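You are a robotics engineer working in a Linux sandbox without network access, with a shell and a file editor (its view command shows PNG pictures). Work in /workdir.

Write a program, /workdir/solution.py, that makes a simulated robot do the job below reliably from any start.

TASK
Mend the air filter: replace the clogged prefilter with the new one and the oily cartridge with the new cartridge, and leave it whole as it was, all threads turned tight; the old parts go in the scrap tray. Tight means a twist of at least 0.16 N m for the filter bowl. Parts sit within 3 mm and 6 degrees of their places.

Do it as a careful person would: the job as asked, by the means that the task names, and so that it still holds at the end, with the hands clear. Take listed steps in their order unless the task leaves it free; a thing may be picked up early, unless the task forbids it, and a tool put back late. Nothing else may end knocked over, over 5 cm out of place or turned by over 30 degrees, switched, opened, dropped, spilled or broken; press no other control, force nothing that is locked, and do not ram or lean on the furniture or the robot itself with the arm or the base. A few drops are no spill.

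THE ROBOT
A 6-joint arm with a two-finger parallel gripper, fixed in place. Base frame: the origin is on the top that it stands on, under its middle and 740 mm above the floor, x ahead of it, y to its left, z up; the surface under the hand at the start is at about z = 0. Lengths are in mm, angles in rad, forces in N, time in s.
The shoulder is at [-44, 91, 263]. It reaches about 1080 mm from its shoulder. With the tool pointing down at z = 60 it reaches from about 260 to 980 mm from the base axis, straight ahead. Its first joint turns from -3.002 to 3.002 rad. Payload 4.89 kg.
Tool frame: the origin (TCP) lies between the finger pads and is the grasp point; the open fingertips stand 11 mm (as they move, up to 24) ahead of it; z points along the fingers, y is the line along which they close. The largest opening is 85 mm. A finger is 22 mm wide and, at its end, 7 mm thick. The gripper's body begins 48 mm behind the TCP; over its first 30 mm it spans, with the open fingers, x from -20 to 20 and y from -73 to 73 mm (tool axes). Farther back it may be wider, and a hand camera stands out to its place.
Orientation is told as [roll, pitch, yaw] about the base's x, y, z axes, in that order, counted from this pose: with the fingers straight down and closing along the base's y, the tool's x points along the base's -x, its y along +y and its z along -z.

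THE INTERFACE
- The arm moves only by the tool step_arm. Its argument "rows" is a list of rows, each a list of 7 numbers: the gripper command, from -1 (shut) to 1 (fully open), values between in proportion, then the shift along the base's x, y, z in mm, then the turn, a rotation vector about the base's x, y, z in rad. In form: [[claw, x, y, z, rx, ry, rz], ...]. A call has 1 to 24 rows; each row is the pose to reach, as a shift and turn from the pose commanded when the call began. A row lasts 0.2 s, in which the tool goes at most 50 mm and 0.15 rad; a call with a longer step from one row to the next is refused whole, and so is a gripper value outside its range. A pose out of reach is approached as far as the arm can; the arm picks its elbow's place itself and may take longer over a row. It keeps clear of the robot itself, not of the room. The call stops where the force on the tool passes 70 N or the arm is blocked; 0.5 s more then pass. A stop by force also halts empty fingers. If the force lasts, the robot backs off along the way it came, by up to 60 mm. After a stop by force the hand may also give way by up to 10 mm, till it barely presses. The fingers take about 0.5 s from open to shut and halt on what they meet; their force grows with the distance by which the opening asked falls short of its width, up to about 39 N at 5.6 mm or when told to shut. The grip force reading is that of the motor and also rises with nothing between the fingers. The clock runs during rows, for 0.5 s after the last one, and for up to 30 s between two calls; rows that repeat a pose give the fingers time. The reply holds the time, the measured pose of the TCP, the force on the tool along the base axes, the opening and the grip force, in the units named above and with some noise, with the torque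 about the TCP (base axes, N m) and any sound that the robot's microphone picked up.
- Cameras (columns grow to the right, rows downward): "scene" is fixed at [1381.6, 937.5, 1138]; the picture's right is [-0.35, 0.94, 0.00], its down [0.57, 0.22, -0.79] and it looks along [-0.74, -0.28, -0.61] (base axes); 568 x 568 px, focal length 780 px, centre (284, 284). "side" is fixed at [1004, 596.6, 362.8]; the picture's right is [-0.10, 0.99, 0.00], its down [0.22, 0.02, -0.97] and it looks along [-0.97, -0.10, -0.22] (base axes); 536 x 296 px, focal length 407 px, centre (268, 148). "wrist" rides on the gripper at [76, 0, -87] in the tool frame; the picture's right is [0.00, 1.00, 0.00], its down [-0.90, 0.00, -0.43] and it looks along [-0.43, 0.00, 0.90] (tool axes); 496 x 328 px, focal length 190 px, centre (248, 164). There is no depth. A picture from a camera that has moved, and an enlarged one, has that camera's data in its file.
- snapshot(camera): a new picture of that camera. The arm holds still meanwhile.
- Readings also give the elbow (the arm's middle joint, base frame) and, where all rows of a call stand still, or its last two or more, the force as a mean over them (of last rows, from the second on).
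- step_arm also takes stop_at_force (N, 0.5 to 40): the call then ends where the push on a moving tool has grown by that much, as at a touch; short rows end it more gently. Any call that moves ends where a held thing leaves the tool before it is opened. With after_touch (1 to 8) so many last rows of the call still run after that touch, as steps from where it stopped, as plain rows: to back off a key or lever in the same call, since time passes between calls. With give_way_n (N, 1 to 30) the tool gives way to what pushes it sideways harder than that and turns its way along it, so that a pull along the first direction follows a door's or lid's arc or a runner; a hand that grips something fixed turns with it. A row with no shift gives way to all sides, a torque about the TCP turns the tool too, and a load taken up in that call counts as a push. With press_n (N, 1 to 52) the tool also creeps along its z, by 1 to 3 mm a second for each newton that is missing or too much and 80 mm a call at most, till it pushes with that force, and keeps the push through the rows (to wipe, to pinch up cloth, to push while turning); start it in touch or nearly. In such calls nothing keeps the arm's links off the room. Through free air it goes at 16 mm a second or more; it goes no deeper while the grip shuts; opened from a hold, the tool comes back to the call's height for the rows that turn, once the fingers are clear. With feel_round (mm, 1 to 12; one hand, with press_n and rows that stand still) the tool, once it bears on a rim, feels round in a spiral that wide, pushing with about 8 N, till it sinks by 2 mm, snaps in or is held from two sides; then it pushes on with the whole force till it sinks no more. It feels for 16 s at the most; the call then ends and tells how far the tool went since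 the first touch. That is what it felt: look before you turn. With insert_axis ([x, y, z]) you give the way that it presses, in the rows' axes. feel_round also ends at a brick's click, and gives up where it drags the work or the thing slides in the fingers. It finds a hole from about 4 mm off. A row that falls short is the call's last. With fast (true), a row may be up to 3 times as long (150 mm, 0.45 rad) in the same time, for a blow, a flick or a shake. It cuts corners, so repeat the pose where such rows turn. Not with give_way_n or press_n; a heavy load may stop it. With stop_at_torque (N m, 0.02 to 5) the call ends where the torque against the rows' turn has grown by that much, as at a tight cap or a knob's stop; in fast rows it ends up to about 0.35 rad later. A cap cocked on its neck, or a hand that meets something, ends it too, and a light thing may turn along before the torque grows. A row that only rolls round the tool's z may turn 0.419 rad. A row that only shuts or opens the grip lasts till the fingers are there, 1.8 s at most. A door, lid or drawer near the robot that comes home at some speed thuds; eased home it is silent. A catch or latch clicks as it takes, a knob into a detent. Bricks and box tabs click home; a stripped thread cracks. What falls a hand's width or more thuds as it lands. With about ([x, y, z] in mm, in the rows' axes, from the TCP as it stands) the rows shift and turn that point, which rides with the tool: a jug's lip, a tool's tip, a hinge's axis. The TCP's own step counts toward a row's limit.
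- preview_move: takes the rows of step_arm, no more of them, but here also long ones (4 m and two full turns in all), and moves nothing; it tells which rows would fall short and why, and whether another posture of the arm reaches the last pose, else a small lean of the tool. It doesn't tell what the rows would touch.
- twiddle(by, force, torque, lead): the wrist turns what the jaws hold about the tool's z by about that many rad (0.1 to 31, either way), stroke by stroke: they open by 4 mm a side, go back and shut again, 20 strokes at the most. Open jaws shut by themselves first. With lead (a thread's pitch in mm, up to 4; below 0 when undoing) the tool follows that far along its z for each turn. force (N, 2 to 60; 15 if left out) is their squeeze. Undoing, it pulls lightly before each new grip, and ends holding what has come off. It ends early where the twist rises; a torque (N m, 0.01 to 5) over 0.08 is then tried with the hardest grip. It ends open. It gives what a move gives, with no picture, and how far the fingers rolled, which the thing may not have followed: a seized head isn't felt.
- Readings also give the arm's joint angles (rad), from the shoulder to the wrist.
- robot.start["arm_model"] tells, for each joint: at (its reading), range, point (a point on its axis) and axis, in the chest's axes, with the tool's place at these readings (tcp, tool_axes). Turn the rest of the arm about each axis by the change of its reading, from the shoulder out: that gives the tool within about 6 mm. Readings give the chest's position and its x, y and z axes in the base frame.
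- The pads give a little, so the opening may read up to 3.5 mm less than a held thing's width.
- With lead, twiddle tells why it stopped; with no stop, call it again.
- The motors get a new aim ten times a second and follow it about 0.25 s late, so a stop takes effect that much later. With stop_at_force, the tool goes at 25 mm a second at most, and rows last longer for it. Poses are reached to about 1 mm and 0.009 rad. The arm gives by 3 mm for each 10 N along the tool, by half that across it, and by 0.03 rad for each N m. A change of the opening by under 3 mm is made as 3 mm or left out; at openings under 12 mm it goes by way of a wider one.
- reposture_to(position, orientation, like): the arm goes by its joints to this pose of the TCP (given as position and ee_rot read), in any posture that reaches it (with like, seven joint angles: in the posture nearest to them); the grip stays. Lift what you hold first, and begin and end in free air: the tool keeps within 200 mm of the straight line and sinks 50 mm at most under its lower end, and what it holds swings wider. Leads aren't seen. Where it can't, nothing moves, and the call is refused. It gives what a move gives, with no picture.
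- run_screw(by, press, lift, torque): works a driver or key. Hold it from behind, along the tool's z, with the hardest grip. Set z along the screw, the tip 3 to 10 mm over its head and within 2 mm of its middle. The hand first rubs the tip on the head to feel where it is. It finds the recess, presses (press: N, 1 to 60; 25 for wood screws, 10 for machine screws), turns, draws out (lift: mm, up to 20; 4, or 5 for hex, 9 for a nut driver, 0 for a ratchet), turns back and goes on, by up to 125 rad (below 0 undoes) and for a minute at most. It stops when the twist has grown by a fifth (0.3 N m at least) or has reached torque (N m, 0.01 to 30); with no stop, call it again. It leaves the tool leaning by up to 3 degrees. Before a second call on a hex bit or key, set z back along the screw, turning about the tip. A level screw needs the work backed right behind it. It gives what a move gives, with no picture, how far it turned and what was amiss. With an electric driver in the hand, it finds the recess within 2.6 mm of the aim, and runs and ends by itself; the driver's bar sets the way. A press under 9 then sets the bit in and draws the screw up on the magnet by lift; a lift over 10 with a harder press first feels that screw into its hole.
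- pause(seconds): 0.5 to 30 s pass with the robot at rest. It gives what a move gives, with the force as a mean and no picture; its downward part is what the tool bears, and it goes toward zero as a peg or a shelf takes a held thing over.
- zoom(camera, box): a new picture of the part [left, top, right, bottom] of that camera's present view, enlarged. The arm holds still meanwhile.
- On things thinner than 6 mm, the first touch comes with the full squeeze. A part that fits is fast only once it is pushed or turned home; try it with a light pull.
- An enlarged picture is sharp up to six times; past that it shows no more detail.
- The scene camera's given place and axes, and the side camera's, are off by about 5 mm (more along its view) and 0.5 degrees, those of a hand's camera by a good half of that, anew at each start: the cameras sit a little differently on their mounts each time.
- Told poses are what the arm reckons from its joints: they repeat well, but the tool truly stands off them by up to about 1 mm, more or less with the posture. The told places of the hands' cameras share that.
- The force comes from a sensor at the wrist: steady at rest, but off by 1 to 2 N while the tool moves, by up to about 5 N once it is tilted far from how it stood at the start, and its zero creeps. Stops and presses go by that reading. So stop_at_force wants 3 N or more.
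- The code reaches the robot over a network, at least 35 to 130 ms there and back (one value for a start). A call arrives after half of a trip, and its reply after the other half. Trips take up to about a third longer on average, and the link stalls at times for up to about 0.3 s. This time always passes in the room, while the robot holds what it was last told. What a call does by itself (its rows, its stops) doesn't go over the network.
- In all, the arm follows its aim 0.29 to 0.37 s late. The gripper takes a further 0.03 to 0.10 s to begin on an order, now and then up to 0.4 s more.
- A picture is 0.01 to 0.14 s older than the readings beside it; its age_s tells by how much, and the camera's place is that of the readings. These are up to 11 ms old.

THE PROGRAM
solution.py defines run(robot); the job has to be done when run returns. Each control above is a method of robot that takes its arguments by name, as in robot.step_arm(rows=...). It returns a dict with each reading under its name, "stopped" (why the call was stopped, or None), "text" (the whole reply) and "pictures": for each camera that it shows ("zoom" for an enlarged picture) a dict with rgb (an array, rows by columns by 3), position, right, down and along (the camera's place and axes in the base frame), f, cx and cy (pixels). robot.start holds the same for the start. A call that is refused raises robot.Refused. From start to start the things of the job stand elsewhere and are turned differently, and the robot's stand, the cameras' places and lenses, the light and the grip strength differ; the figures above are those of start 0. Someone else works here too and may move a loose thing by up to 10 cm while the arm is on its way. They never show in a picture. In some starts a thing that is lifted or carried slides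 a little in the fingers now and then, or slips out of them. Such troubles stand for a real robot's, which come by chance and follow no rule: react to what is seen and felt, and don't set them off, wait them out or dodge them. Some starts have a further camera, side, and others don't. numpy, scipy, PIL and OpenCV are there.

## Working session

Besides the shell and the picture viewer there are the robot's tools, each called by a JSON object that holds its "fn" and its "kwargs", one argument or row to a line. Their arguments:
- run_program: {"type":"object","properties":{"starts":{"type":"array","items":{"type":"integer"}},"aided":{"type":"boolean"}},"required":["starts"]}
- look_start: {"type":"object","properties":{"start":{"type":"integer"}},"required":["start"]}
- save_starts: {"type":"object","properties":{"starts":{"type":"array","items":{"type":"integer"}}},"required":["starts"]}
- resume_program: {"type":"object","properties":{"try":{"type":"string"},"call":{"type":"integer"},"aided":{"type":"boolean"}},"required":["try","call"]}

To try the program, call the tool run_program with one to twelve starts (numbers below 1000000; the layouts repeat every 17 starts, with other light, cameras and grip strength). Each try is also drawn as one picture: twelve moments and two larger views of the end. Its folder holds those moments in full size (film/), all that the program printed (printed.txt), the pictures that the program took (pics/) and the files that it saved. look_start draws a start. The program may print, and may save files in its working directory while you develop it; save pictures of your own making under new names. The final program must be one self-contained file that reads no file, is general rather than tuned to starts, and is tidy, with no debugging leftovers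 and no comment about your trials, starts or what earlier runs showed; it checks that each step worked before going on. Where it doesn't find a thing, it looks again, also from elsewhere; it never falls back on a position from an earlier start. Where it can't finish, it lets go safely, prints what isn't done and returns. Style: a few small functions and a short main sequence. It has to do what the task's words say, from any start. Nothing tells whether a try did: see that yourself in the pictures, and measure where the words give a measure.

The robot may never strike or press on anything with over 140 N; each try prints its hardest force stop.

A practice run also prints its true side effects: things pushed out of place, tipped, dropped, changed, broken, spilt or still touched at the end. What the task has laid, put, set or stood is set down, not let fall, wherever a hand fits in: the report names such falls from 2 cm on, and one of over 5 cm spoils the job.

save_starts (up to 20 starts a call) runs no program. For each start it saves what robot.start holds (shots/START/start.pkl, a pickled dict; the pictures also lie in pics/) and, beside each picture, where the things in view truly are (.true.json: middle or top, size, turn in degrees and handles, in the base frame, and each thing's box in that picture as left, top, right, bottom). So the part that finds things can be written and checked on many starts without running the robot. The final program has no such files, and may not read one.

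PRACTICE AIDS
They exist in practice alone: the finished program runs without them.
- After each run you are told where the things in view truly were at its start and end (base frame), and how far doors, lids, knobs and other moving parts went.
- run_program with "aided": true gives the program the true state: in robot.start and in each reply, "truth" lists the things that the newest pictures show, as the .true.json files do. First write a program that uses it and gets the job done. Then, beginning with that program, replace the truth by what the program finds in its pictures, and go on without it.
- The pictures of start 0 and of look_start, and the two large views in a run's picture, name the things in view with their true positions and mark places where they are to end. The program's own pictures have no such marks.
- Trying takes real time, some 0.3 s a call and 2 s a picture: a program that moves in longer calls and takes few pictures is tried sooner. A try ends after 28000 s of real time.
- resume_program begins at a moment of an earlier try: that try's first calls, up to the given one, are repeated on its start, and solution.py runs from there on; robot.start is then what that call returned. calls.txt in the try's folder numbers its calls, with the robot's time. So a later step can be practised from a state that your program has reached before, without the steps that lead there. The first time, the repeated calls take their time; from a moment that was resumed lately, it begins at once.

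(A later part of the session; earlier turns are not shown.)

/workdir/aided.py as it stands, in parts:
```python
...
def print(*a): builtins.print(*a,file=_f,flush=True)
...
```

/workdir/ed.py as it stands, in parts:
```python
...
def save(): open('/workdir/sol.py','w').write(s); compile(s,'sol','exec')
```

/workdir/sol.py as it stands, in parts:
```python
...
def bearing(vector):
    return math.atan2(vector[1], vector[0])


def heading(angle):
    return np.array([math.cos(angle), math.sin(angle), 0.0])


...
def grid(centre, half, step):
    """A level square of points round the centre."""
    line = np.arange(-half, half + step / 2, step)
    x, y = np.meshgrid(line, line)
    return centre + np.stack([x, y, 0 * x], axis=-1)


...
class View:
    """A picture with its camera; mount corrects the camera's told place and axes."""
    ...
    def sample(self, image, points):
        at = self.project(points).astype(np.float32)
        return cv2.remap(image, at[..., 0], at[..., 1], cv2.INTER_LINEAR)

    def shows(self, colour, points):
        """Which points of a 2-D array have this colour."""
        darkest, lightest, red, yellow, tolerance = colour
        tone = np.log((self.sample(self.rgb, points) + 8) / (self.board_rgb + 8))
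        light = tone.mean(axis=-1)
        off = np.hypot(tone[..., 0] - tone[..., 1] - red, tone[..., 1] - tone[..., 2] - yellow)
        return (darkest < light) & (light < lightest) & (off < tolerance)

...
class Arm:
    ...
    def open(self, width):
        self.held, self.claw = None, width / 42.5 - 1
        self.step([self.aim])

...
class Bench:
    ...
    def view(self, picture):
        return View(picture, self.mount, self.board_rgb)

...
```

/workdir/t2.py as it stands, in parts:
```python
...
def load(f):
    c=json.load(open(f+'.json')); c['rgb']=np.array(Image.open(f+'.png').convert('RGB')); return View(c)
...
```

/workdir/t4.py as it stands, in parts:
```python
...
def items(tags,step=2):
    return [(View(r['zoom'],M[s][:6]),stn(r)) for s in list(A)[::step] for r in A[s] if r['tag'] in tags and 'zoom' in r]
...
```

{"fn": "run_program", "kwargs": {
  "starts": [0,2,6,7,9],
  "aided": true
}}

```text
start 0: the program ran to its end; ended at 635 s after 455 calls; force stops 0; side effects: none; picture: runs/019_start0/film.png
truly, at the start (base frame, mm): new prefilter middle [1.0, 368.0, 23.0], turned -68.0 degrees; new cartridge middle [146.0, 616.0, 23.0], turned -91.0 degrees; baffle middle [173.0, 474.0, 107.0], turned 45.0 degrees; filter bowl middle [173.0, 474.0, 104.0], turned 45.0 degrees; baffle middle [233.0, 534.0, 107.0], turned 45.0 degrees; filter bowl middle [233.0, 534.0, 104.0], turned 45.0 degrees; clogged prefilter middle [173.0, 474.0, 82.0], turned 45.0 degrees; oily cartridge middle [233.0, 534.0, 82.0], turned 45.0 degrees; f scrap top [277.0, 734.0, 10.0], turned 45.0 degrees; filter head middle [203.0, 504.0, 57.0], turned 45.0 degrees; air filter board middle [171.0, 536.0, 3.0], turned 45.0 degrees
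truly, at the end (base frame, mm): new prefilter middle [384.0, 644.0, 23.0], turned -73.0 degrees; new cartridge middle [83.0, 386.0, 23.0], turned -91.0 degrees; baffle middle [-26.0, 434.0, 13.0], turned 79.0 degrees; filter bowl middle [37.0, 503.0, 54.0], turned 156.0 degrees; baffle middle [328.0, 617.0, 13.0], turned -107.0 degrees; filter bowl middle [305.0, 747.0, 41.0], turned -107.0 degrees; clogged prefilter middle [199.0, 644.0, 23.0], turned 0.0 degrees; oily cartridge middle [93.0, 559.0, 23.0], turned -112.0 degrees; f scrap top [277.0, 734.0, 10.0], turned 45.0 degrees; filter head middle [203.0, 505.0, 57.0], turned 45.0 degrees; scrap tray middle [277.0, 734.0, 20.0], turned 45.0 degrees; air filter board middle [171.0, 536.0, 3.0], turned 45.0 degrees; air filter leaflet middle [-41.0, 712.0, 133.0], turned 45.0 degrees

start 2: the program ran to its end; ended at 814 s after 500 calls; force stops 0; side effects: f old1 was dropped, not set down; f old0 was dropped, not set down; picture: runs/019_start2/film.png
truly, at the start (base frame, mm): new prefilter middle [443.0, -296.0, 23.0], turned 140.0 degrees; new cartridge middle [381.0, -477.0, 23.0], turned 18.0 degrees; baffle middle [263.0, -508.0, 107.0], turned -90.0 degrees; filter bowl middle [263.0, -508.0, 104.0], turned -90.0 degrees; baffle middle [263.0, -592.0, 107.0], turned -90.0 degrees; filter bowl middle [263.0, -592.0, 104.0], turned -90.0 degrees; clogged prefilter middle [263.0, -508.0, 82.0], turned -90.0 degrees; oily cartridge middle [263.0, -592.0, 82.0], turned -90.0 degrees; f scrap top [373.0, -765.0, 10.0], turned -90.0 degrees; filter head middle [263.0, -550.0, 57.0], turned -90.0 degrees; air filter board middle [308.0, -550.0, 3.0], turned -90.0 degrees
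truly, at the end (base frame, mm): new prefilter middle [263.0, -382.0, 23.0], turned 94.0 degrees; new cartridge middle [394.0, -424.0, 23.0], turned -3.0 degrees; baffle middle [378.0, -574.0, 13.0], turned -148.0 degrees; filter bowl middle [352.0, -485.0, 31.0], turned -3.0 degrees; baffle middle [391.0, -374.0, 13.0], turned 74.0 degrees; filter bowl middle [256.0, -718.0, 54.0], turned 99.0 degrees; clogged prefilter middle [324.0, -413.0, 18.0], turned 56.0 degrees; oily cartridge middle [225.0, -799.0, 23.0], turned -174.0 degrees; f scrap top [373.0, -765.0, 10.0], turned -90.0 degrees; scrap tray middle [373.0, -765.0, 20.0], turned -90.0 degrees; ink middle [188.0, -1045.0, 37.0], turned -90.0 degrees; filter head middle [263.0, -550.0, 57.0], turned -90.0 degrees; fixative middle [258.0, -1080.0, 37.0], turned -90.0 degrees; air filter board middle [308.0, -550.0, 3.0], turned -90.0 degrees; thinner middle [193.0, -1115.0, 37.0], turned -90.0 degrees

start 6: the program ran to its end; ended at 799 s after 493 calls; force stops 0; side effects: f old1 was dropped, not set down; picture: runs/019_start6/film.png
truly, at the start (base frame, mm): new prefilter middle [165.0, -322.0, 23.0], turned 88.0 degrees; new cartridge middle [354.0, -367.0, 23.0], turned 159.0 degrees; baffle middle [213.0, -458.0, 107.0], turned -90.0 degrees; filter bowl middle [213.0, -458.0, 104.0], turned -90.0 degrees; baffle middle [213.0, -542.0, 107.0], turned -90.0 degrees; filter bowl middle [213.0, -542.0, 104.0], turned -90.0 degrees; clogged prefilter middle [213.0, -458.0, 82.0], turned -90.0 degrees; oily cartridge middle [213.0, -542.0, 82.0], turned -90.0 degrees; f scrap top [323.0, -715.0, 10.0], turned -90.0 degrees; air filter leaflet middle [524.0, -494.0, 133.0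], turned -89.0 degrees; filter head middle [213.0, -500.0, 57.0], turned -90.0 degrees; air filter board middle [258.0, -500.0, 3.0], turned -90.0 degrees
truly, at the end (base frame, mm): new prefilter middle [328.0, -458.0, 23.0], turned 26.0 degrees; new cartridge middle [192.0, -640.0, 18.0], turned -145.0 degrees; baffle middle [405.0, -561.0, 12.0], turned -104.0 degrees; filter bowl middle [231.0, -332.0, 54.0], turned 2.0 degrees; baffle middle [319.0, -301.0, 13.0], turned 64.0 degrees; filter bowl middle [207.0, -718.0, 54.0], turned -42.0 degrees; clogged prefilter middle [292.0, -541.0, 18.0], turned -88.0 degrees; oily cartridge middle [182.0, -272.0, 18.0], turned 154.0 degrees; f scrap top [323.0, -715.0, 10.0], turned -90.0 degrees; filter head middle [213.0, -500.0, 57.0], turned -90.0 degrees; air filter board middle [258.0, -500.0, 3.0], turned -90.0 degrees; air filter leaflet middle [524.0, -494.0, 133.0], turned -89.0 degrees

start 7: the program ran to its end; ended at 750 s after 542 calls; force stops 0; side effects: f old0 was dropped, not set down; f old1 was dropped, not set down; picture: runs/019_start7/film.png
truly, at the start (base frame, mm): new prefilter middle [571.0, -240.0, 23.0], turned 30.0 degrees; new cartridge middle [391.0, -399.0, 23.0], turned -151.0 degrees; baffle middle [392.0, -263.0, 107.0], turned 180.0 degrees; filter bowl middle [392.0, -263.0, 104.0], turned 180.0 degrees; baffle middle [308.0, -263.0, 107.0], turned 180.0 degrees; filter bowl middle [308.0, -263.0, 104.0], turned 180.0 degrees; clogged prefilter middle [392.0, -263.0, 82.0], turned 180.0 degrees; oily cartridge middle [308.0, -263.0, 82.0], turned 180.0 degrees; f scrap top [135.0, -373.0, 10.0], turned 180.0 degrees; filter head middle [350.0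, -263.0, 57.0], turned 180.0 degrees; air filter leaflet middle [340.0, -573.0, 133.0], turned 179.0 degrees; air filter board middle [350.0, -308.0, 3.0], turned 180.0 degrees
truly, at the end (base frame, mm): new prefilter middle [575.0, -263.0, 18.0], turned 4.0 degrees; new cartridge middle [-25.0, -250.0, 12.0], turned 101.0 degrees; baffle middle [515.0, -315.0, 13.0], turned -62.0 degrees; filter bowl middle [575.0, -370.0, 54.0], turned -37.0 degrees; baffle middle [262.0, -376.0, 13.0], turned 113.0 degrees; filter bowl middle [96.0, -250.0, 31.0], turned -95.0 degrees; clogged prefilter middle [332.0, -405.0, 18.0], turned 45.0 degrees; oily cartridge middle [473.0, -427.0, 18.0], turned -90.0 degrees; f scrap top [135.0, -373.0, 10.0], turned -180.0 degrees; air filter leaflet middle [340.0, -573.0, 133.0], turned 179.0 degrees; filter head middle [350.0, -264.0, 57.0], turned -180.0 degrees; air filter board middle [350.0, -308.0, 3.0], turned -180.0 degrees

start 9: the program ran to its end; ended at 805 s after 543 calls; force stops 0; side effects: f old0 was dropped, not set down; picture: runs/019_start9/film.png
truly, at the start (base frame, mm): new prefilter middle [432.0, -309.0, 23.0], turned 4.0 degrees; new cartridge middle [404.0, -403.0, 23.0], turned 149.0 degrees; baffle middle [263.0, -508.0, 107.0], turned -90.0 degrees; filter bowl middle [263.0, -508.0, 104.0], turned -90.0 degrees; baffle middle [263.0, -592.0, 107.0], turned -90.0 degrees; filter bowl middle [263.0, -592.0, 104.0], turned -90.0 degrees; clogged prefilter middle [263.0, -508.0, 82.0], turned -90.0 degrees; oily cartridge middle [263.0, -592.0, 82.0], turned -90.0 degrees; f scrap top [373.0, -765.0, 10.0], turned -90.0 degrees; pad box middle [223.0, -45.0, 14.0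], turned -2.0 degrees
truly, at the end (base frame, mm): new prefilter middle [473.0, -548.0, 12.0], turned 177.0 degrees; new cartridge middle [239.0, -691.0, 18.0], turned -149.0 degrees; baffle middle [263.0, -382.0, 13.0], turned -75.0 degrees; filter bowl middle [378.0, -508.0, 54.0], turned 12.0 degrees; baffle middle [255.0, -767.0, 13.0], turned 103.0 degrees; filter bowl middle [40.0, -781.0, 25.0], turned 69.0 degrees; clogged prefilter middle [435.0, -623.0, 23.0], turned -141.0 degrees; oily cartridge middle [424.0, -546.0, 18.0], turned 62.0 degrees; f scrap top [373.0, -765.0, 10.0], turned -90.0 degrees; filter head middle [263.0, -550.0, 57.0], turned -90.0 degrees; air filter board middle [308.0, -550.0, 3.0], turned -90.0 degrees; air filter leaflet middle [581.0, -557.0, 133.0], turned -91.0 degrees; scrap tray middle [373.0, -765.0, 20.0], turned -90.0 degrees
```

```bash
cd /workdir; grep -h ZOOMKEYS runs/019_start0/out.txt; grep -h "DROP" runs/019_start0/out.txt | head -1; cat runs/019_*/out.txt | grep "DROP\|^SB\|^END" | sed 's/{.*//' | awk '{$1="";$2="";print}' | sed 's/new //; s/clogged //; s/oily //; s/prefilter/el/; s/cartridge/el/; s/moved /m/; s/tilt /t/; s/z /z/; s/\.0//' | sort | awk '{k=$1" "$2; a[k]=a[k]" | "$3" "$4" "$5" "$6} END{for(k in a)print k,a[k]}' | sort
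```

```text
ZOOMKEYS ['stopped', 'text', '2.34 times; it has an f, cx and cy of its own', 'truth', 'pictures']
DROP 68 new prefilter 50 1 moved 2 z 23.0 tilt 0 {'centre': [326.0, 619.0, 23.0], 'size': [26.0, 26.0, 34.0], 'yaw': -75.0, 'tilt': 0, 'foot_top_z': [6.0, 40.0]}
baffle 100  | 0 m2 z13 t0 | 1 m1 z13 t0 | 1 m2 z13 t0 | 2 m59 z13 t0 | 2 m60 z13 t0 | 2 m60 z13 t0 | 2 m62 z13 t0 | 2 m64 z13 t0
baffle 160  | 0 m1 z13 t0 | 0 m2 z13 t0 | 0 m2 z13 t0 | 0 m2 z13 t0 | 1 m1 z13 t0 | 1 m1 z13 t0 | 1 m2 z13 t0 | 2 m79 z12 t17
baffle 50  | 0 m19 z13 t0 | 0 m2 z13 t0 | 0 m5 z13 t0 | 0 m6 z13 t0 | 1 m1 z13 t0 | 1 m6 z13 t0 | 2 m1 z13 t0 | 2 m2 z13 t0
bowl 100  | 1 m1 z54 t0 | 1 m1 z54 t0 | 1 m2 z54 t0 | 2 m129 z41 t124 | 2 m215 z25 t94 | 2 m59 z54 t0 | 2 m60 z54 t0 | 2 m85 z31 t94
bowl 160  | 0 m1 z54 t0 | 0 m1 z54 t0 | 0 m1 z54 t0 | 0 m2 z54 t0
bowl 50  | 0 m0 z54 t0 | 0 m0 z54 t0 | 0 m1 z54 t0 | 0 m75 z31 t94 | 1 m1 z54 t0 | 1 m1 z54 t0 | 1 m2 z54 t0 | 2 m0 z54 t0 | 2 m1 z54 t0
bowl is  | not where it was
el 100  | 0 m1 z23 t0 | 0 m1 z23 t0 | 0 m32 z18 t90 | 0 m39 z18 t90 | 1 m0 z23 t0 | 1 m0 z23 t0 | 1 m1 z23 t0 | 1 m1 z23 t0 | 1 m31 z18 t90 | 2 m58 z23 t0 | 2 m71 z18 t90 | 2 m86 z18 t90
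el 160  | 0 m1 z23 t0 | 0 m3 z23 t0 | 1 m1 z23 t0 | 2 m49 z18 t90 | 2 m60 z23 t0 | 2 m61 z18 t90 | 2 m98 z12 t90
el 50  | 0 m1 z23 t0 | 0 m2 z23 t0 | 0 m2 z23 t0 | 1 m0 z23 t0 | 1 m0 z23 t0 | 1 m1 z23 t0 | 1 m115 z82 t0 | 1 m2 z23 t0 | 1 m31 z18 t90 | 1 m4 z23 t0 | 2 m1 z23 t0 | 2 m1 z23 t0 | 2 m1 z23 t0 | 2 m1 z23 t0 | 2 m1 z23 t0 | 2 m2 z23 t0 | 2 m31 z18 t90
el is  | not where it was | not where it was
el slipped  | out of the fingers
```

```bash
cd /workdir && grep -n "^SB\|m115\|moved 115" runs/019_*/out.txt | cut -c1-150; f=$(grep -l "SB the.*slipped" runs/019_*/out.txt); grep -B14 -A3 "SB the.*slipped" $f | cut -c1-200; echo; f=$(grep -l "moved 115" runs/019_*/out.txt); grep -B22 "moved 115" $f | cut -c1-180
```

```text
runs/019_start0/out.txt:64:SB the new prefilter is not where it was
runs/019_start0/out.txt:208:DROP 233 clogged prefilter 50 1 moved 115 z 82.0 tilt 0 {'centre': [173.0, 475.0, 82.0], 'size': [26.0, 26.0, 34.0], 'yaw'
runs/019_start2/out.txt:234:SB the new cartridge is not where it was
runs/019_start6/out.txt:257:SB the clogged prefilter slipped out of the fingers
runs/019_start7/out.txt:156:SB the bowl is not where it was
276 M rise>go 8  t 439.5 [326.5, -535.4, 189.2] [0.002, -0.003, -1.377] F [-0.1, -0.9, -0.9] T 0.0 w 45.8 j 0.042   
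277 M look_down_on>rise>go 11  t 446.1 [326.6, -535.4, 339.7] [0.002, -0.002, -1.377] F [-0.3, -1.0, -1.3] T 0.0 w 45.8 j 0.042   
279 M look_down_on>travel>go 5  t 448.1 [341.4, -609.9, 339.7] [-0.004, 0.004, -1.377] F [-1.0, -0.3, 0.0] T 0.01 w 45.8 j 0.04   
280 P look_down_on>snapshot
DROP 281 clogged prefilter 50 2 moved 1 z 23.0 tilt 0 {'centre': [327.0, -536.0, 23.0], 'size': [26.0, 26.0, 34.0], 'yaw': -79.0, 'tilt': 0, 'foot_top_z': [6.0, 40.0]}
282 M fetch>take_from_bench>open 1  t 449.4 [341.4, -609.9, 339.7] [-0.004, 0.004, -1.377] F [-0.8, 0.2, 0.0] T 0.0 w 45.8 j 0.04   
284 M fetch>take_from_bench>travel>go 8  t 451.9 [327.1, -536.2, 189.4] [-0.004, 0.004, -1.377] F [-0.4, -0.8, -0.1] T 0.0 w 45.8 j 0.044   
285 S fetch>take_from_bench>confirm>sight_part foot [ 326.2  -535.75    6.  ] moved [-0.8   0.25] score 0.50 ('clogged prefilter', array([-0.8 ,  0.25]), 0)
286 M fetch>take_from_bench>go 6  t 454.1 [326.3, -535.8, 75.7] [0.002, 0.0, -1.368] F [-0.3, -0.2, 0.0] T 0.02 w 45.8 j 0.033   
287 S fetch>take_from_bench>confirm>sight_part foot [ 326.15 -535.25    6.  ] moved [-0.05  0.5 ] score 0.46 ('clogged prefilter', array([-0.85,  0.75]), 0)
288 M fetch>take_from_bench>go 4  t 455.8 [326.4, -535.8, 75.8] [0.002, 0.0, -1.368] F [-0.5, -0.3, -0.3] T 0.02 w 45.8 j 0.033   
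289 M fetch>take_from_bench>touch 9 {'stop_at_force': 8} t 458.4 [326.5, -535.8, 38.8] [0.002, 0.0, -1.368] F [-0.5, -0.7, 0.1] T 0.0 w 45.8 j 0.033   
290 M fetch>take_from_bench>close_on 1  t 459.8 [326.5, -535.8, 39.0] [0.002, 0.0, -1.375] F [-0.7, -0.9, 0.3] T -0.02 w 25.9 j 0.038   
292 M pose_over>travel>rise>go 11  t 462.8 [326.3, -535.3, 198.3] [0.002, 0.0, -1.375] F [-0.6, -0.5, -1.0] T 0.0 w 0.0 j 0.038 STOP stopped in row 11: the held thing left the tool; the commanded pose
SB the clogged prefilter slipped out of the fingers
293 M fetch>take_from_bench>open 1  t 464.2 [326.3, -535.3, 198.2] [0.002, 0.0, -1.375] F [-0.6, -0.7, -0.8] T 0.0 w 46.5 j 0.038   
295 M fetch>take_from_bench>travel>go 8  t 466.8 [352.8, -366.2, 189.3] [0.004, 0.0, -1.181] F [-0.3, -1.7, -0.9] T 0.0 w 46.5 j -0.007   
296 S fetch>take_from_bench>confirm>sight_part foot [ 353.69 -366.41    6.  ] moved [ 0.45 -0.3 ] score 0.57 ('new cartridge', array([-0.31,  0.59]), 0)

209 P look_down_on>snapshot
DROP 210 baffle 160 0 moved 2 z 13.0 tilt 0 {'centre': [328.0, 617.0, 13.0], 'size': [34.0, 34.0, 14.0], 'yaw': -107.0, 'tilt': 0, 'foot_top_z': [6.0, 21.0]}
211 M fetch>take_from_post>open 1  t 332.7 [342.5, 693.3, 340.0] [-0.002, 0.004, 1.368] F [-0.6, 0.1, 0.4] T 0.04 w 45.9 j -0.363   
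212 M fetch>take_from_post>sight_post>travel>go 20  t 337.5 [233.0, 534.9, 188.8] [0.005, 0.002, -2.358] F [-0.1, 0.4, 0.5] T 0.04 w 45.6 j -2.906   
213 M fetch>take_from_post>sight_post>travel>go 2  t 338.6 [233.0, 535.0, 188.8] [0.005, 0.002, -2.36] F [0.0, 0.3, 0.6] T 0.04 w 45.6 j -2.904   
214 S fetch>take_from_post>sight_post foot [233.63 535.48   0.  ] moved [0.65 0.3 ] score 0.59 ('oily cartridge', array([1.63, 1.48]), 0)
215 M fetch>take_from_post>go 5  t 340.5 [233.5, 535.5, 127.6] [-0.002, 0.001, -2.36] F [-0.4, -0.1, 0.1] T 0.04 w 45.6 j -2.908   
216 M fetch>take_from_post>touch 7 {'stop_at_force': 8} t 342.7 [233.5, 535.0, 97.8] [-0.002, 0.001, -2.36] F [-0.2, -0.2, 0.5] T 0.03 w 45.6 j -2.908   
217 M fetch>take_from_post>pull_off>close_on 1  t 344.0 [233.5, 535.1, 97.9] [-0.002, 0.001, -2.36] F [-0.6, -0.6, 0.9] T 0.03 w 26.1 j -2.908   
218 M fetch>take_from_post>pull_off 3  t 345.4 [233.4, 535.2, 100.2] [-0.002, 0.001, -2.36] F [-1.1, 0.0, 0.4] T 0.05 w 26.1 j -2.908   
219 M fetch>take_from_post>pull_off 3  t 346.8 [233.3, 535.2, 102.2] [-0.002, 0.001, -2.36] F [-0.4, 0.6, 0.3] T 0.04 w 26.1 j -2.908   
220 M fetch>take_from_post>pull_off 3  t 348.1 [233.3, 535.2, 104.0] [-0.002, 0.001, -2.36] F [-0.2, 0.2, 0.4] T 0.01 w 26.1 j -2.908   
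222 M pose_over>travel>rise>go 8  t 350.6 [233.6, 535.8, 198.5] [-0.002, 0.001, -2.36] F [-0.4, 0.0, 0.1] T 0.02 w 26.1 j -2.908   
223 M pose_over>travel>go 20  t 355.4 [93.7, 559.6, 197.6] [0.002, 0.0, 1.183] F [-0.1, 0.1, 0.5] T 0.04 w 26.1 j 0.086   
224 M pose_over>travel>go 3  t 356.7 [93.7, 559.5, 197.6] [0.002, 0.0, 1.183] F [0.1, 0.0, 0.4] T 0.03 w 26.1 j 0.084   
225 P pose_over>snapshot
226 M go 7  t 359.0 [93.9, 559.2, 58.6] [0.002, 0.0, 1.183] F [-0.1, -0.1, 0.6] T 0.02 w 26.1 j 0.084   
227 M  3  t 360.3 [93.9, 558.9, 104.1] [0.002, 0.0, 1.175] F [0.0, 0.0, 0.1] T 0.02 w 45.6 j 0.093   
228 M rise>go 8  t 362.9 [94.0, 559.0, 188.7] [0.002, 0.0, 1.175] F [0.0, 0.3, 0.0] T 0.03 w 45.6 j 0.093   
229 M look_down_on>rise>go 11  t 369.4 [93.8, 558.8, 339.9] [0.002, 0.0, 1.175] F [-0.5, -0.5, 0.0] T 0.01 w 45.6 j 0.093   
231 M look_down_on>travel>go 5  t 371.2 [122.7, 629.2, 339.8] [0.002, 0.0, 1.175] F [-0.7, -0.4, 0.7] T 0.04 w 45.6 j 0.082   
232 P look_down_on>snapshot
DROP 233 clogged prefilter 50 1 moved 115 z 82.0 tilt 0 {'centre': [173.0, 475.0, 82.0], 'size': [26.0, 26.0, 34.0], 'yaw': 45.0, 'tilt': 0, 'foot_top_z': [65.0, 99.0]}
```

```bash
cd /workdir && cat > brown.py <<'E'
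import sys,pickle,glob,re; from sol import *
from PIL import Image
np.set_printoptions(precision=2,suppress=True,linewidth=200)
rows=[]
for d in sorted(sum([glob.glob(f'runs/{a}_start*') for a in sys.argv[1:]],[])):
    L=pickle.load(open(d+'/log.pkl','rb'))
    V=[r for r in L if r['tag'].startswith('find_head>close_up')][-6:]
    r0=[r for r in L if 'mount' in r][0]
    T={t['name']:np.array(t['centre']) for r in V for t in r['truth'] if 'centre' in t}
    posts=[T['clogged prefilter']*FLAT,T['oily cartridge']*FLAT]
    views=[View(r['pic'],r0['mount'],r0['board']) for r in V]
    old=[View(r['pic'],r0['mount'],BOARD_RGB) for r in V]
    def tone(v,p):
        t=np.log((v.sample(v.rgb,grid(p+82*UP,9,1))+8)/(v.board_rgb+8)).reshape(-1,3); return np.c_[t.mean(1),t[:,0]-t[:,1],t[:,1]-t[:,2]]
    print(d[5:],r0['board'],[int(sum(v.shows(BROWN,grid(p+80*UP,14,1)).sum() for v in old)) for p in posts],[int(sum(v.shows(BROWN,grid(p+80*UP,14,1)).sum() for v in views)) for p in posts],
      [np.concatenate([tone(v,p) for v in views]).mean(0) for p in posts])
    if d.endswith('019_start0'): Image.fromarray(np.vstack([np.hstack([r['pic']['rgb'][:328,:496] for r in V[i:i+3]]) for i in (0,3)])).save('/tmp/a.png')
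E
python brown.py 018 019
```

```text
018_start17 [116.61 102.48  84.12] [4, 0] [21, 0] [array([-0.47, -0.13, -0.13], dtype=float32), array([-0.56, -0.16, -0.21], dtype=float32)]
018_start18 [114.79  99.91  80.96] [30, 0] [45, 0] [array([-0.31, -0.13, -0.13], dtype=float32), array([-0.44, -0.16, -0.21], dtype=float32)]
018_start19 [167.44 152.01 130.  ] [0, 0] [14, 0] [array([-0.33, -0.13, -0.15], dtype=float32), array([-0.47, -0.15, -0.21], dtype=float32)]
018_start20 [110.29  93.54  76.41] [41, 0] [43, 0] [array([-0.27, -0.13, -0.14], dtype=float32), array([-0.37, -0.16, -0.21], dtype=float32)]
018_start21 [124.39 106.27  82.82] [61, 0] [45, 0] [array([-0.37, -0.13, -0.15], dtype=float32), array([-0.47, -0.16, -0.21], dtype=float32)]
018_start22 [128.37 116.05  95.22] [1, 0] [14, 0] [array([-0.39, -0.15, -0.14], dtype=float32), array([-0.49, -0.17, -0.21], dtype=float32)]
018_start23 [141.26 122.57  94.32] [112, 2] [70, 0] [array([-0.41, -0.12, -0.15], dtype=float32), array([-0.52, -0.15, -0.22], dtype=float32)]
018_start24 [168.01 149.04 120.45] [9, 1] [22, 0] [array([-0.47, -0.12, -0.21], dtype=float32), array([-0.33, -0.12, -0.15], dtype=float32)]
018_start25 [132.22 108.06  83.86] [147, 0] [32, 0] [array([-0.38, -0.14, -0.14], dtype=float32), array([-0.48, -0.17, -0.2 ], dtype=float32)]
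018_start26 [140.83 123.76 101.86] [15, 0] [36, 0] [array([-0.4 , -0.12, -0.13], dtype=float32), array([-0.55, -0.15, -0.21], dtype=float32)]
018_start27 [131.64 115.91  96.86] [7, 1] [42, 0] [array([-0.56, -0.14, -0.2 ], dtype=float32), array([-0.4 , -0.13, -0.13], dtype=float32)]
018_start28 [129.47 112.31  87.47] [34, 0] [26, 0] [array([-0.39, -0.13, -0.14], dtype=float32), array([-0.53, -0.16, -0.22], dtype=float32)]
019_start0 [120.27 108.15  92.2 ] [0, 0] [43, 0] [array([-0.39, -0.14, -0.16], dtype=float32), array([-0.55, -0.16, -0.21], dtype=float32)]
019_start2 [141.01 126.55 100.88] [18, 0] [49, 0] [array([-0.4 , -0.13, -0.14], dtype=float32), array([-0.52, -0.15, -0.21], dtype=float32)]
019_start6 [164.44 142.36 113.73] [44, 0] [35, 0] [array([-0.39, -0.13, -0.16], dtype=float32), array([-0.55, -0.15, -0.21], dtype=float32)]
019_start7 [167.07 140.43 109.5 ] [84, 0] [21, 0] [array([-0.52, -0.14, -0.2 ], dtype=float32), array([-0.39, -0.13, -0.12], dtype=float32)]
019_start9 [174.62 148.41 119.41] [49, 11] [21, 1] [array([-0.42, -0.12, -0.15], dtype=float32), array([-0.56, -0.14, -0.21], dtype=float32)]
```

View /tmp/a.png

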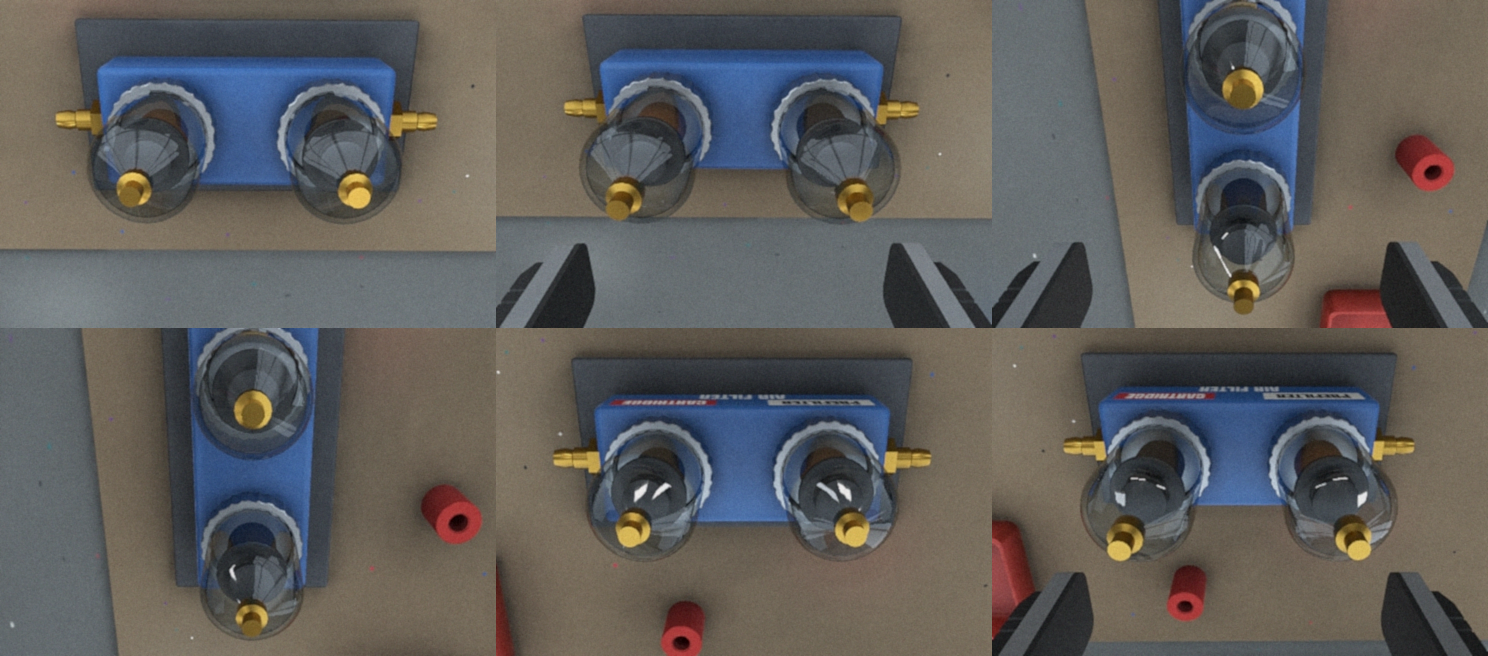

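```bash
cd /workdir && cat > /tmp/b.py <<'E'
import sys,pickle,glob,re; sys.path.insert(0,'/workdir'); from sol import *
np.set_printoptions(precision=2,suppress=True,linewidth=200)
def warmth(view, post):
    facing = bearing(view.eye - post)
    flank = np.array([[post + 13 * heading(facing + turn) + z * UP for turn in np.linspace(-0.8, 0.8, 9)] for z in range(67, 80)])
    red, _, blue = view.sample(view.rgb, flank).mean(axis=(0, 1))
    return math.log(red / blue)
for d in sorted(glob.glob('runs/01[789]_start*')):
    L=pickle.load(open(d+'/log.pkl','rb'))
    V=[r for r in L if r['tag'].startswith('find_head>close_up')][-6:]
    r0=[r for r in L if 'mount' in r][0]
    T={t['name']:np.array(t['centre']) for r in V for t in r['truth'] if 'centre' in t}
    posts=[T['clogged prefilter']*FLAT,T['oily cartridge']*FLAT]
    views=[View(r['pic'],r0['mount'],r0['board']) for r in V]
    print(d[5:],np.array([warmth(v,posts[0])-warmth(v,posts[1]) for v in views]))
E
python /tmp/b.py
```

```text
017_start10 [-0.1   0.07  0.01 -0.23  0.25  0.31]
017_start4 [0.39 0.42 0.52 0.69 0.19 0.2 ]
018_start17 [0.36 0.49 0.64 0.79 0.16 0.25]
018_start18 [ 0.09  0.29  0.47  0.64 -0.09  0.15]
018_start19 [0.29 0.29 0.44 0.6  0.09 0.18]
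018_start20 [0.09 0.27 0.48 0.66 0.08 0.23]
018_start21 [0.33 0.36 0.46 0.6  0.08 0.16]
018_start22 [0.48 0.47 0.49 0.67 0.35 0.32]
018_start23 [0.04 0.24 0.52 0.68 0.03 0.16]
018_start24 [ 0.03  0.18  0.08 -0.15  0.28  0.37]
018_start25 [0.19 0.32 0.44 0.58 0.2  0.28]
018_start26 [0.23 0.38 0.48 0.63 0.3  0.34]
018_start27 [ 0.05  0.07 -0.04 -0.29  0.26  0.32]
018_start28 [0.27 0.35 0.55 0.71 0.25 0.34]
019_start0 [0.49 0.52 0.44 0.6  0.48 0.47]
019_start2 [0.21 0.31 0.45 0.62 0.19 0.25]
019_start6 [0.06 0.25 0.43 0.59 0.01 0.18]
019_start7 [ 0.26  0.26  0.05 -0.17  0.45  0.43]
019_start9 [0.42 0.43 0.49 0.65 0.22 0.28]
```

```bash
cd /workdir && cat > /tmp/d.py <<'E'
import sys,pickle,glob,re; sys.path.insert(0,'/workdir'); from sol import *
from PIL import Image
ims=[]
for d in sorted(glob.glob('runs/019_start*')):
    for r in pickle.load(open(d+'/log.pkl','rb')):
        if 'drop' in r and r['drop']['tilt']>5:
            im=cv2.resize(r['pic']['rgb'],(372,246),interpolation=cv2.INTER_AREA); t=r['drop']
            cv2.putText(im,'%s %d %s t%d'%(d[-1:],r['n'],r['name'],t['tilt']),(5,15),0,.5,(255,255,0)); ims.append(im); print(d[-1],r['n'],t['name'],t['centre'],t['size'],t['yaw'],t['tilt'],t['foot_top_z'])
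ims+=[ims[0]*0]*(-len(ims)%4)
Image.fromarray(np.vstack([np.hstack(ims[i:i+4]) for i in range(0,len(ims),4)])).save('/tmp/a.png')
E
python /tmp/d.py
```

```text
0 147 filter bowl [305.0, 746.0, 41.0] [54.0, 54.0, 95.0] -107.0 124 [-17.0, 99.0]
2 157 filter bowl [351.0, -486.0, 31.0] [54.0, 54.0, 95.0] -4.0 94 [-11.0, 72.0]
2 261 clogged prefilter [324.0, -413.0, 18.0] [26.0, 26.0, 34.0] 56.0 90 [1.0, 35.0]
6 260 baffle [404.0, -561.0, 12.0] [34.0, 34.0, 14.0] -104.0 17 [-1.0, 25.0]
6 313 new cartridge [192.0, -640.0, 18.0] [26.0, 26.0, 34.0] -145.0 90 [1.0, 35.0]
6 476 oily cartridge [182.0, -272.0, 18.0] [26.0, 26.0, 34.0] 154.0 90 [1.0, 35.0]
7 102 new prefilter [575.0, -263.0, 18.0] [26.0, 26.0, 34.0] 4.0 90 [1.0, 35.0]
7 282 clogged prefilter [332.0, -405.0, 18.0] [26.0, 26.0, 34.0] 45.0 90 [1.0, 35.0]
7 324 new cartridge [95.0, -255.0, 18.0] [26.0, 26.0, 34.0] 98.0 90 [1.0, 35.0]
7 395 filter bowl [96.0, -250.0, 31.0] [54.0, 54.0, 95.0] -95.0 94 [-9.0, 71.0]
7 524 oily cartridge [473.0, -427.0, 18.0] [26.0, 26.0, 34.0] -90.0 90 [1.0, 35.0]
9 108 new prefilter [466.0, -553.0, 12.0] [26.0, 26.0, 34.0] 172.0 90 [-5.0, 29.0]
9 344 new cartridge [240.0, -691.0, 18.0] [26.0, 26.0, 34.0] -149.0 90 [1.0, 35.0]
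9 415 filter bowl [40.0, -781.0, 25.0] [54.0, 54.0, 95.0] 69.0 94 [-14.0, 64.0]
9 522 oily cartridge [424.0, -546.0, 18.0] [26.0, 26.0, 34.0] 62.0 90 [1.0, 35.0]
```

View /tmp/a.png

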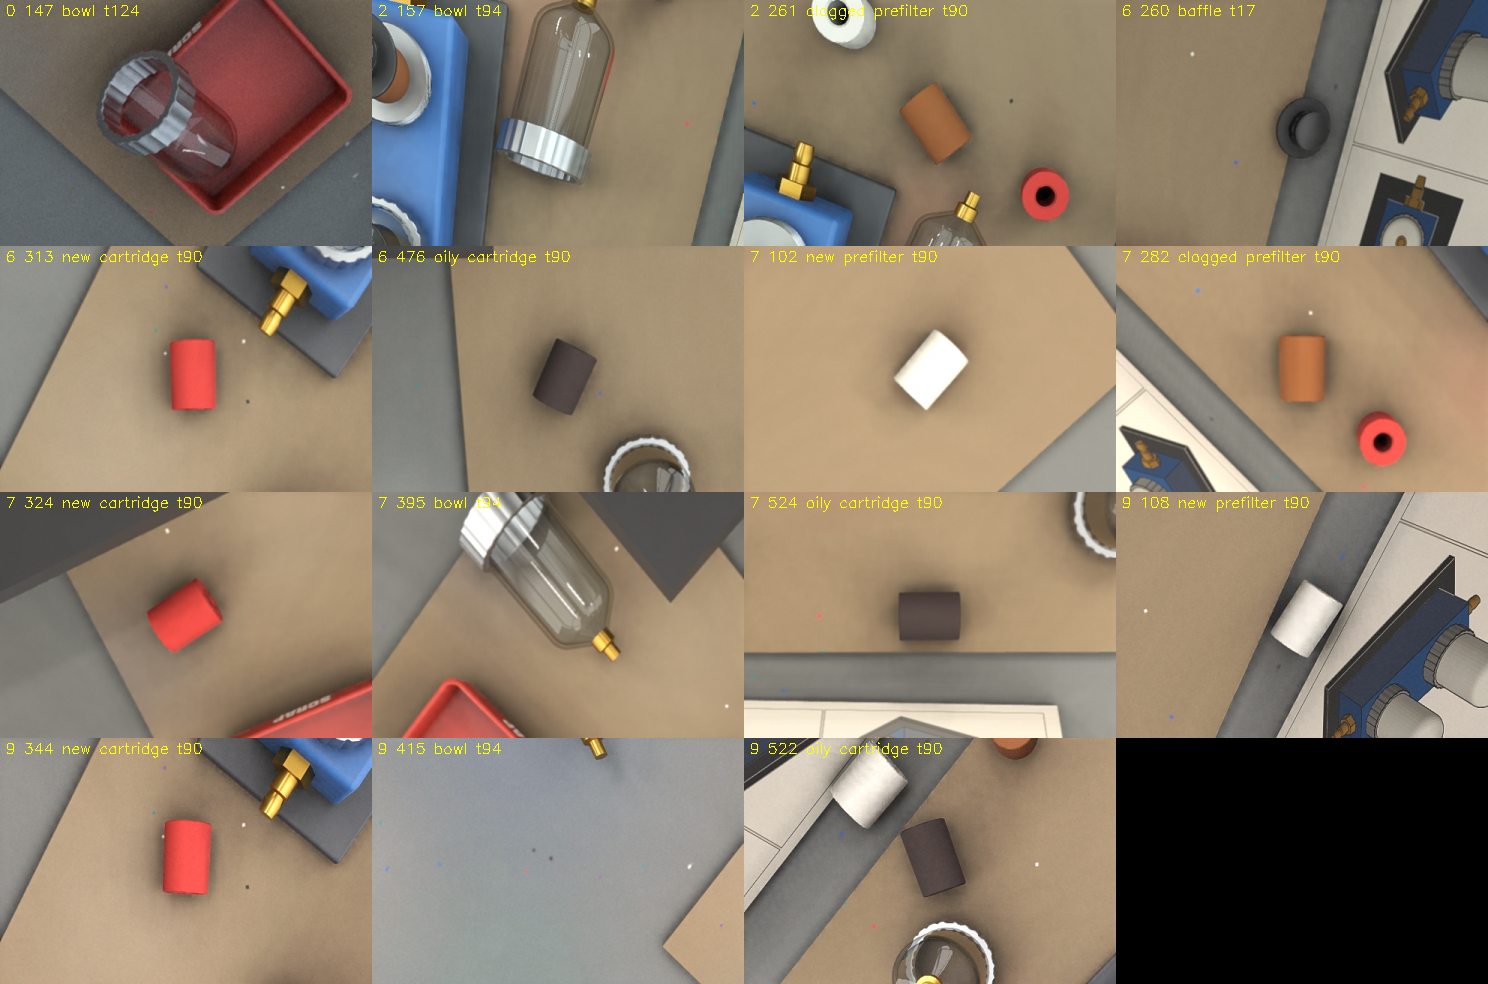

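```bash
cd /workdir && cat > /tmp/b.py <<'E'
import sys,pickle,glob,re; sys.path.insert(0,'/workdir'); from sol import *
np.set_printoptions(precision=2,suppress=True,linewidth=200)
def warmth(view, post):
    facing = bearing(view.eye - post)
    flank = np.array([[post + 13 * heading(facing + turn) + z * UP for turn in np.linspace(-0.8, 0.8, 9)] for z in range(67, 84)])
    rgb = view.sample(view.rgb, flank)+8
    return np.percentile(np.log(rgb[...,0] / rgb[...,1]),85)
for d in sorted(glob.glob('runs/01[789]_start*')):
    L=pickle.load(open(d+'/log.pkl','rb'))
    V=[r for r in L if r['tag'].startswith('find_head>close_up')][-6:]
    r0=[r for r in L if 'mount' in r][0]
    T={t['name']:np.array(t['centre']) for r in V for t in r['truth'] if 'centre' in t}
    posts=[T['clogged prefilter']*FLAT,T['oily cartridge']*FLAT]
    views=[View(r['pic'],r0['mount'],r0['board']) for r in V]
    W=np.array([[warmth(v,p) for v in views] for p in posts])
    print(d[5:],W[0]-W[1],W.max(1),np.median(W,1))
E
python /tmp/b.py
```

```text
017_start10 [0.07 0.11 0.27 0.18 0.14 0.18] [0.3  0.15] [0.25 0.12]
017_start4 [0.13 0.2  0.09 0.19 0.08 0.12] [0.29 0.13] [0.22 0.1 ]
018_start17 [0.11 0.18 0.11 0.22 0.08 0.11] [0.3  0.15] [0.24 0.12]
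018_start18 [0.12 0.17 0.06 0.16 0.09 0.12] [0.29 0.16] [0.23 0.12]
018_start19 [0.13 0.17 0.05 0.13 0.07 0.12] [0.25 0.11] [0.19 0.08]
018_start20 [0.13 0.17 0.07 0.15 0.1  0.16] [0.32 0.15] [0.26 0.15]
018_start21 [0.13 0.17 0.06 0.13 0.11 0.16] [0.31 0.16] [0.26 0.13]
018_start22 [0.13 0.19 0.08 0.14 0.06 0.11] [0.26 0.11] [0.18 0.07]
018_start23 [0.13 0.18 0.09 0.18 0.08 0.11] [0.31 0.16] [0.25 0.14]
018_start24 [0.08 0.12 0.28 0.21 0.14 0.19] [0.29 0.15] [0.26 0.11]
018_start25 [0.11 0.18 0.05 0.13 0.11 0.16] [0.35 0.19] [0.29 0.17]
018_start26 [0.14 0.18 0.09 0.17 0.06 0.12] [0.29 0.16] [0.24 0.11]
018_start27 [0.07 0.1  0.25 0.15 0.13 0.18] [0.3  0.14] [0.23 0.11]
018_start28 [0.12 0.17 0.11 0.2  0.07 0.12] [0.29 0.15] [0.23 0.12]
019_start0 [0.13 0.18 0.06 0.16 0.12 0.15] [0.27 0.11] [0.22 0.09]
019_start2 [0.13 0.18 0.06 0.14 0.08 0.13] [0.27 0.12] [0.21 0.09]
019_start6 [0.13 0.18 0.05 0.12 0.06 0.11] [0.3  0.15] [0.23 0.13]
019_start7 [0.06 0.11 0.27 0.2  0.14 0.19] [0.34 0.17] [0.28 0.15]
019_start9 [0.13 0.18 0.06 0.16 0.06 0.1 ] [0.33 0.18] [0.26 0.15]
```

```bash
cd /workdir && python - <<'E'
import pickle,glob,numpy as np
s=pickle.load(open('shots/0/start.pkl','rb'))
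m=s['arm_model']; 
for k,v in (m.items() if isinstance(m,dict) else enumerate(m)):
    if isinstance(v,list) and isinstance(v[0],dict):
        for j in v: print(j)
    else: print(k,v)
from PIL import Image
a=Image.open('start0/pics/000_scene.png').convert('RGB'); b=Image.open('start0/pics/000_side.png').convert('RGB').resize((1030,568))
c=Image.new('RGB',(1598,568)); c.paste(a,(0,0)); c.paste(b,(568,0)); c.save('/tmp/a.png')
E
```

```text
at [0.85399, -0.14382, 0.0, 1.97222, 1.8319, 1.56905, 0.85434]
range [[-2.96706, 2.96706], [-1.65806, 1.95477], [0.0, 0.0], [0.03491, 2.86234], [-1.15192, 4.76475], [-2.96706, 2.96706], [-3.05433, 3.05433]]
point [[60.0, 0.0, 0.0], [-44.0, 90.7, 0.0], [-44.0, 90.7, 0.0], [14.7, -41.3, 420.6], [263.8, 244.4, 320.8], [168.0, 327.9, 320.8], [233.8, 403.7, 221.2]]
axis [[0.0, 0.0, 1.0], [-0.7539, 0.657, 0.0], [0.0, 0.0, 0.0], [-0.7539, 0.657, 0.0], [0.7539, -0.657, 0.0], [-0.657, -0.7539, -0.0036], [0.0011, 0.0038, -1.0]]
slides [False, False, False, False, False, False, False]
tcp [234.0, 404.2, 79.1]
tool_axes [[-1.0, 0.0003, -0.0011], [0.0003, 1.0, 0.0038], [0.0011, 0.0038, -1.0]]
```

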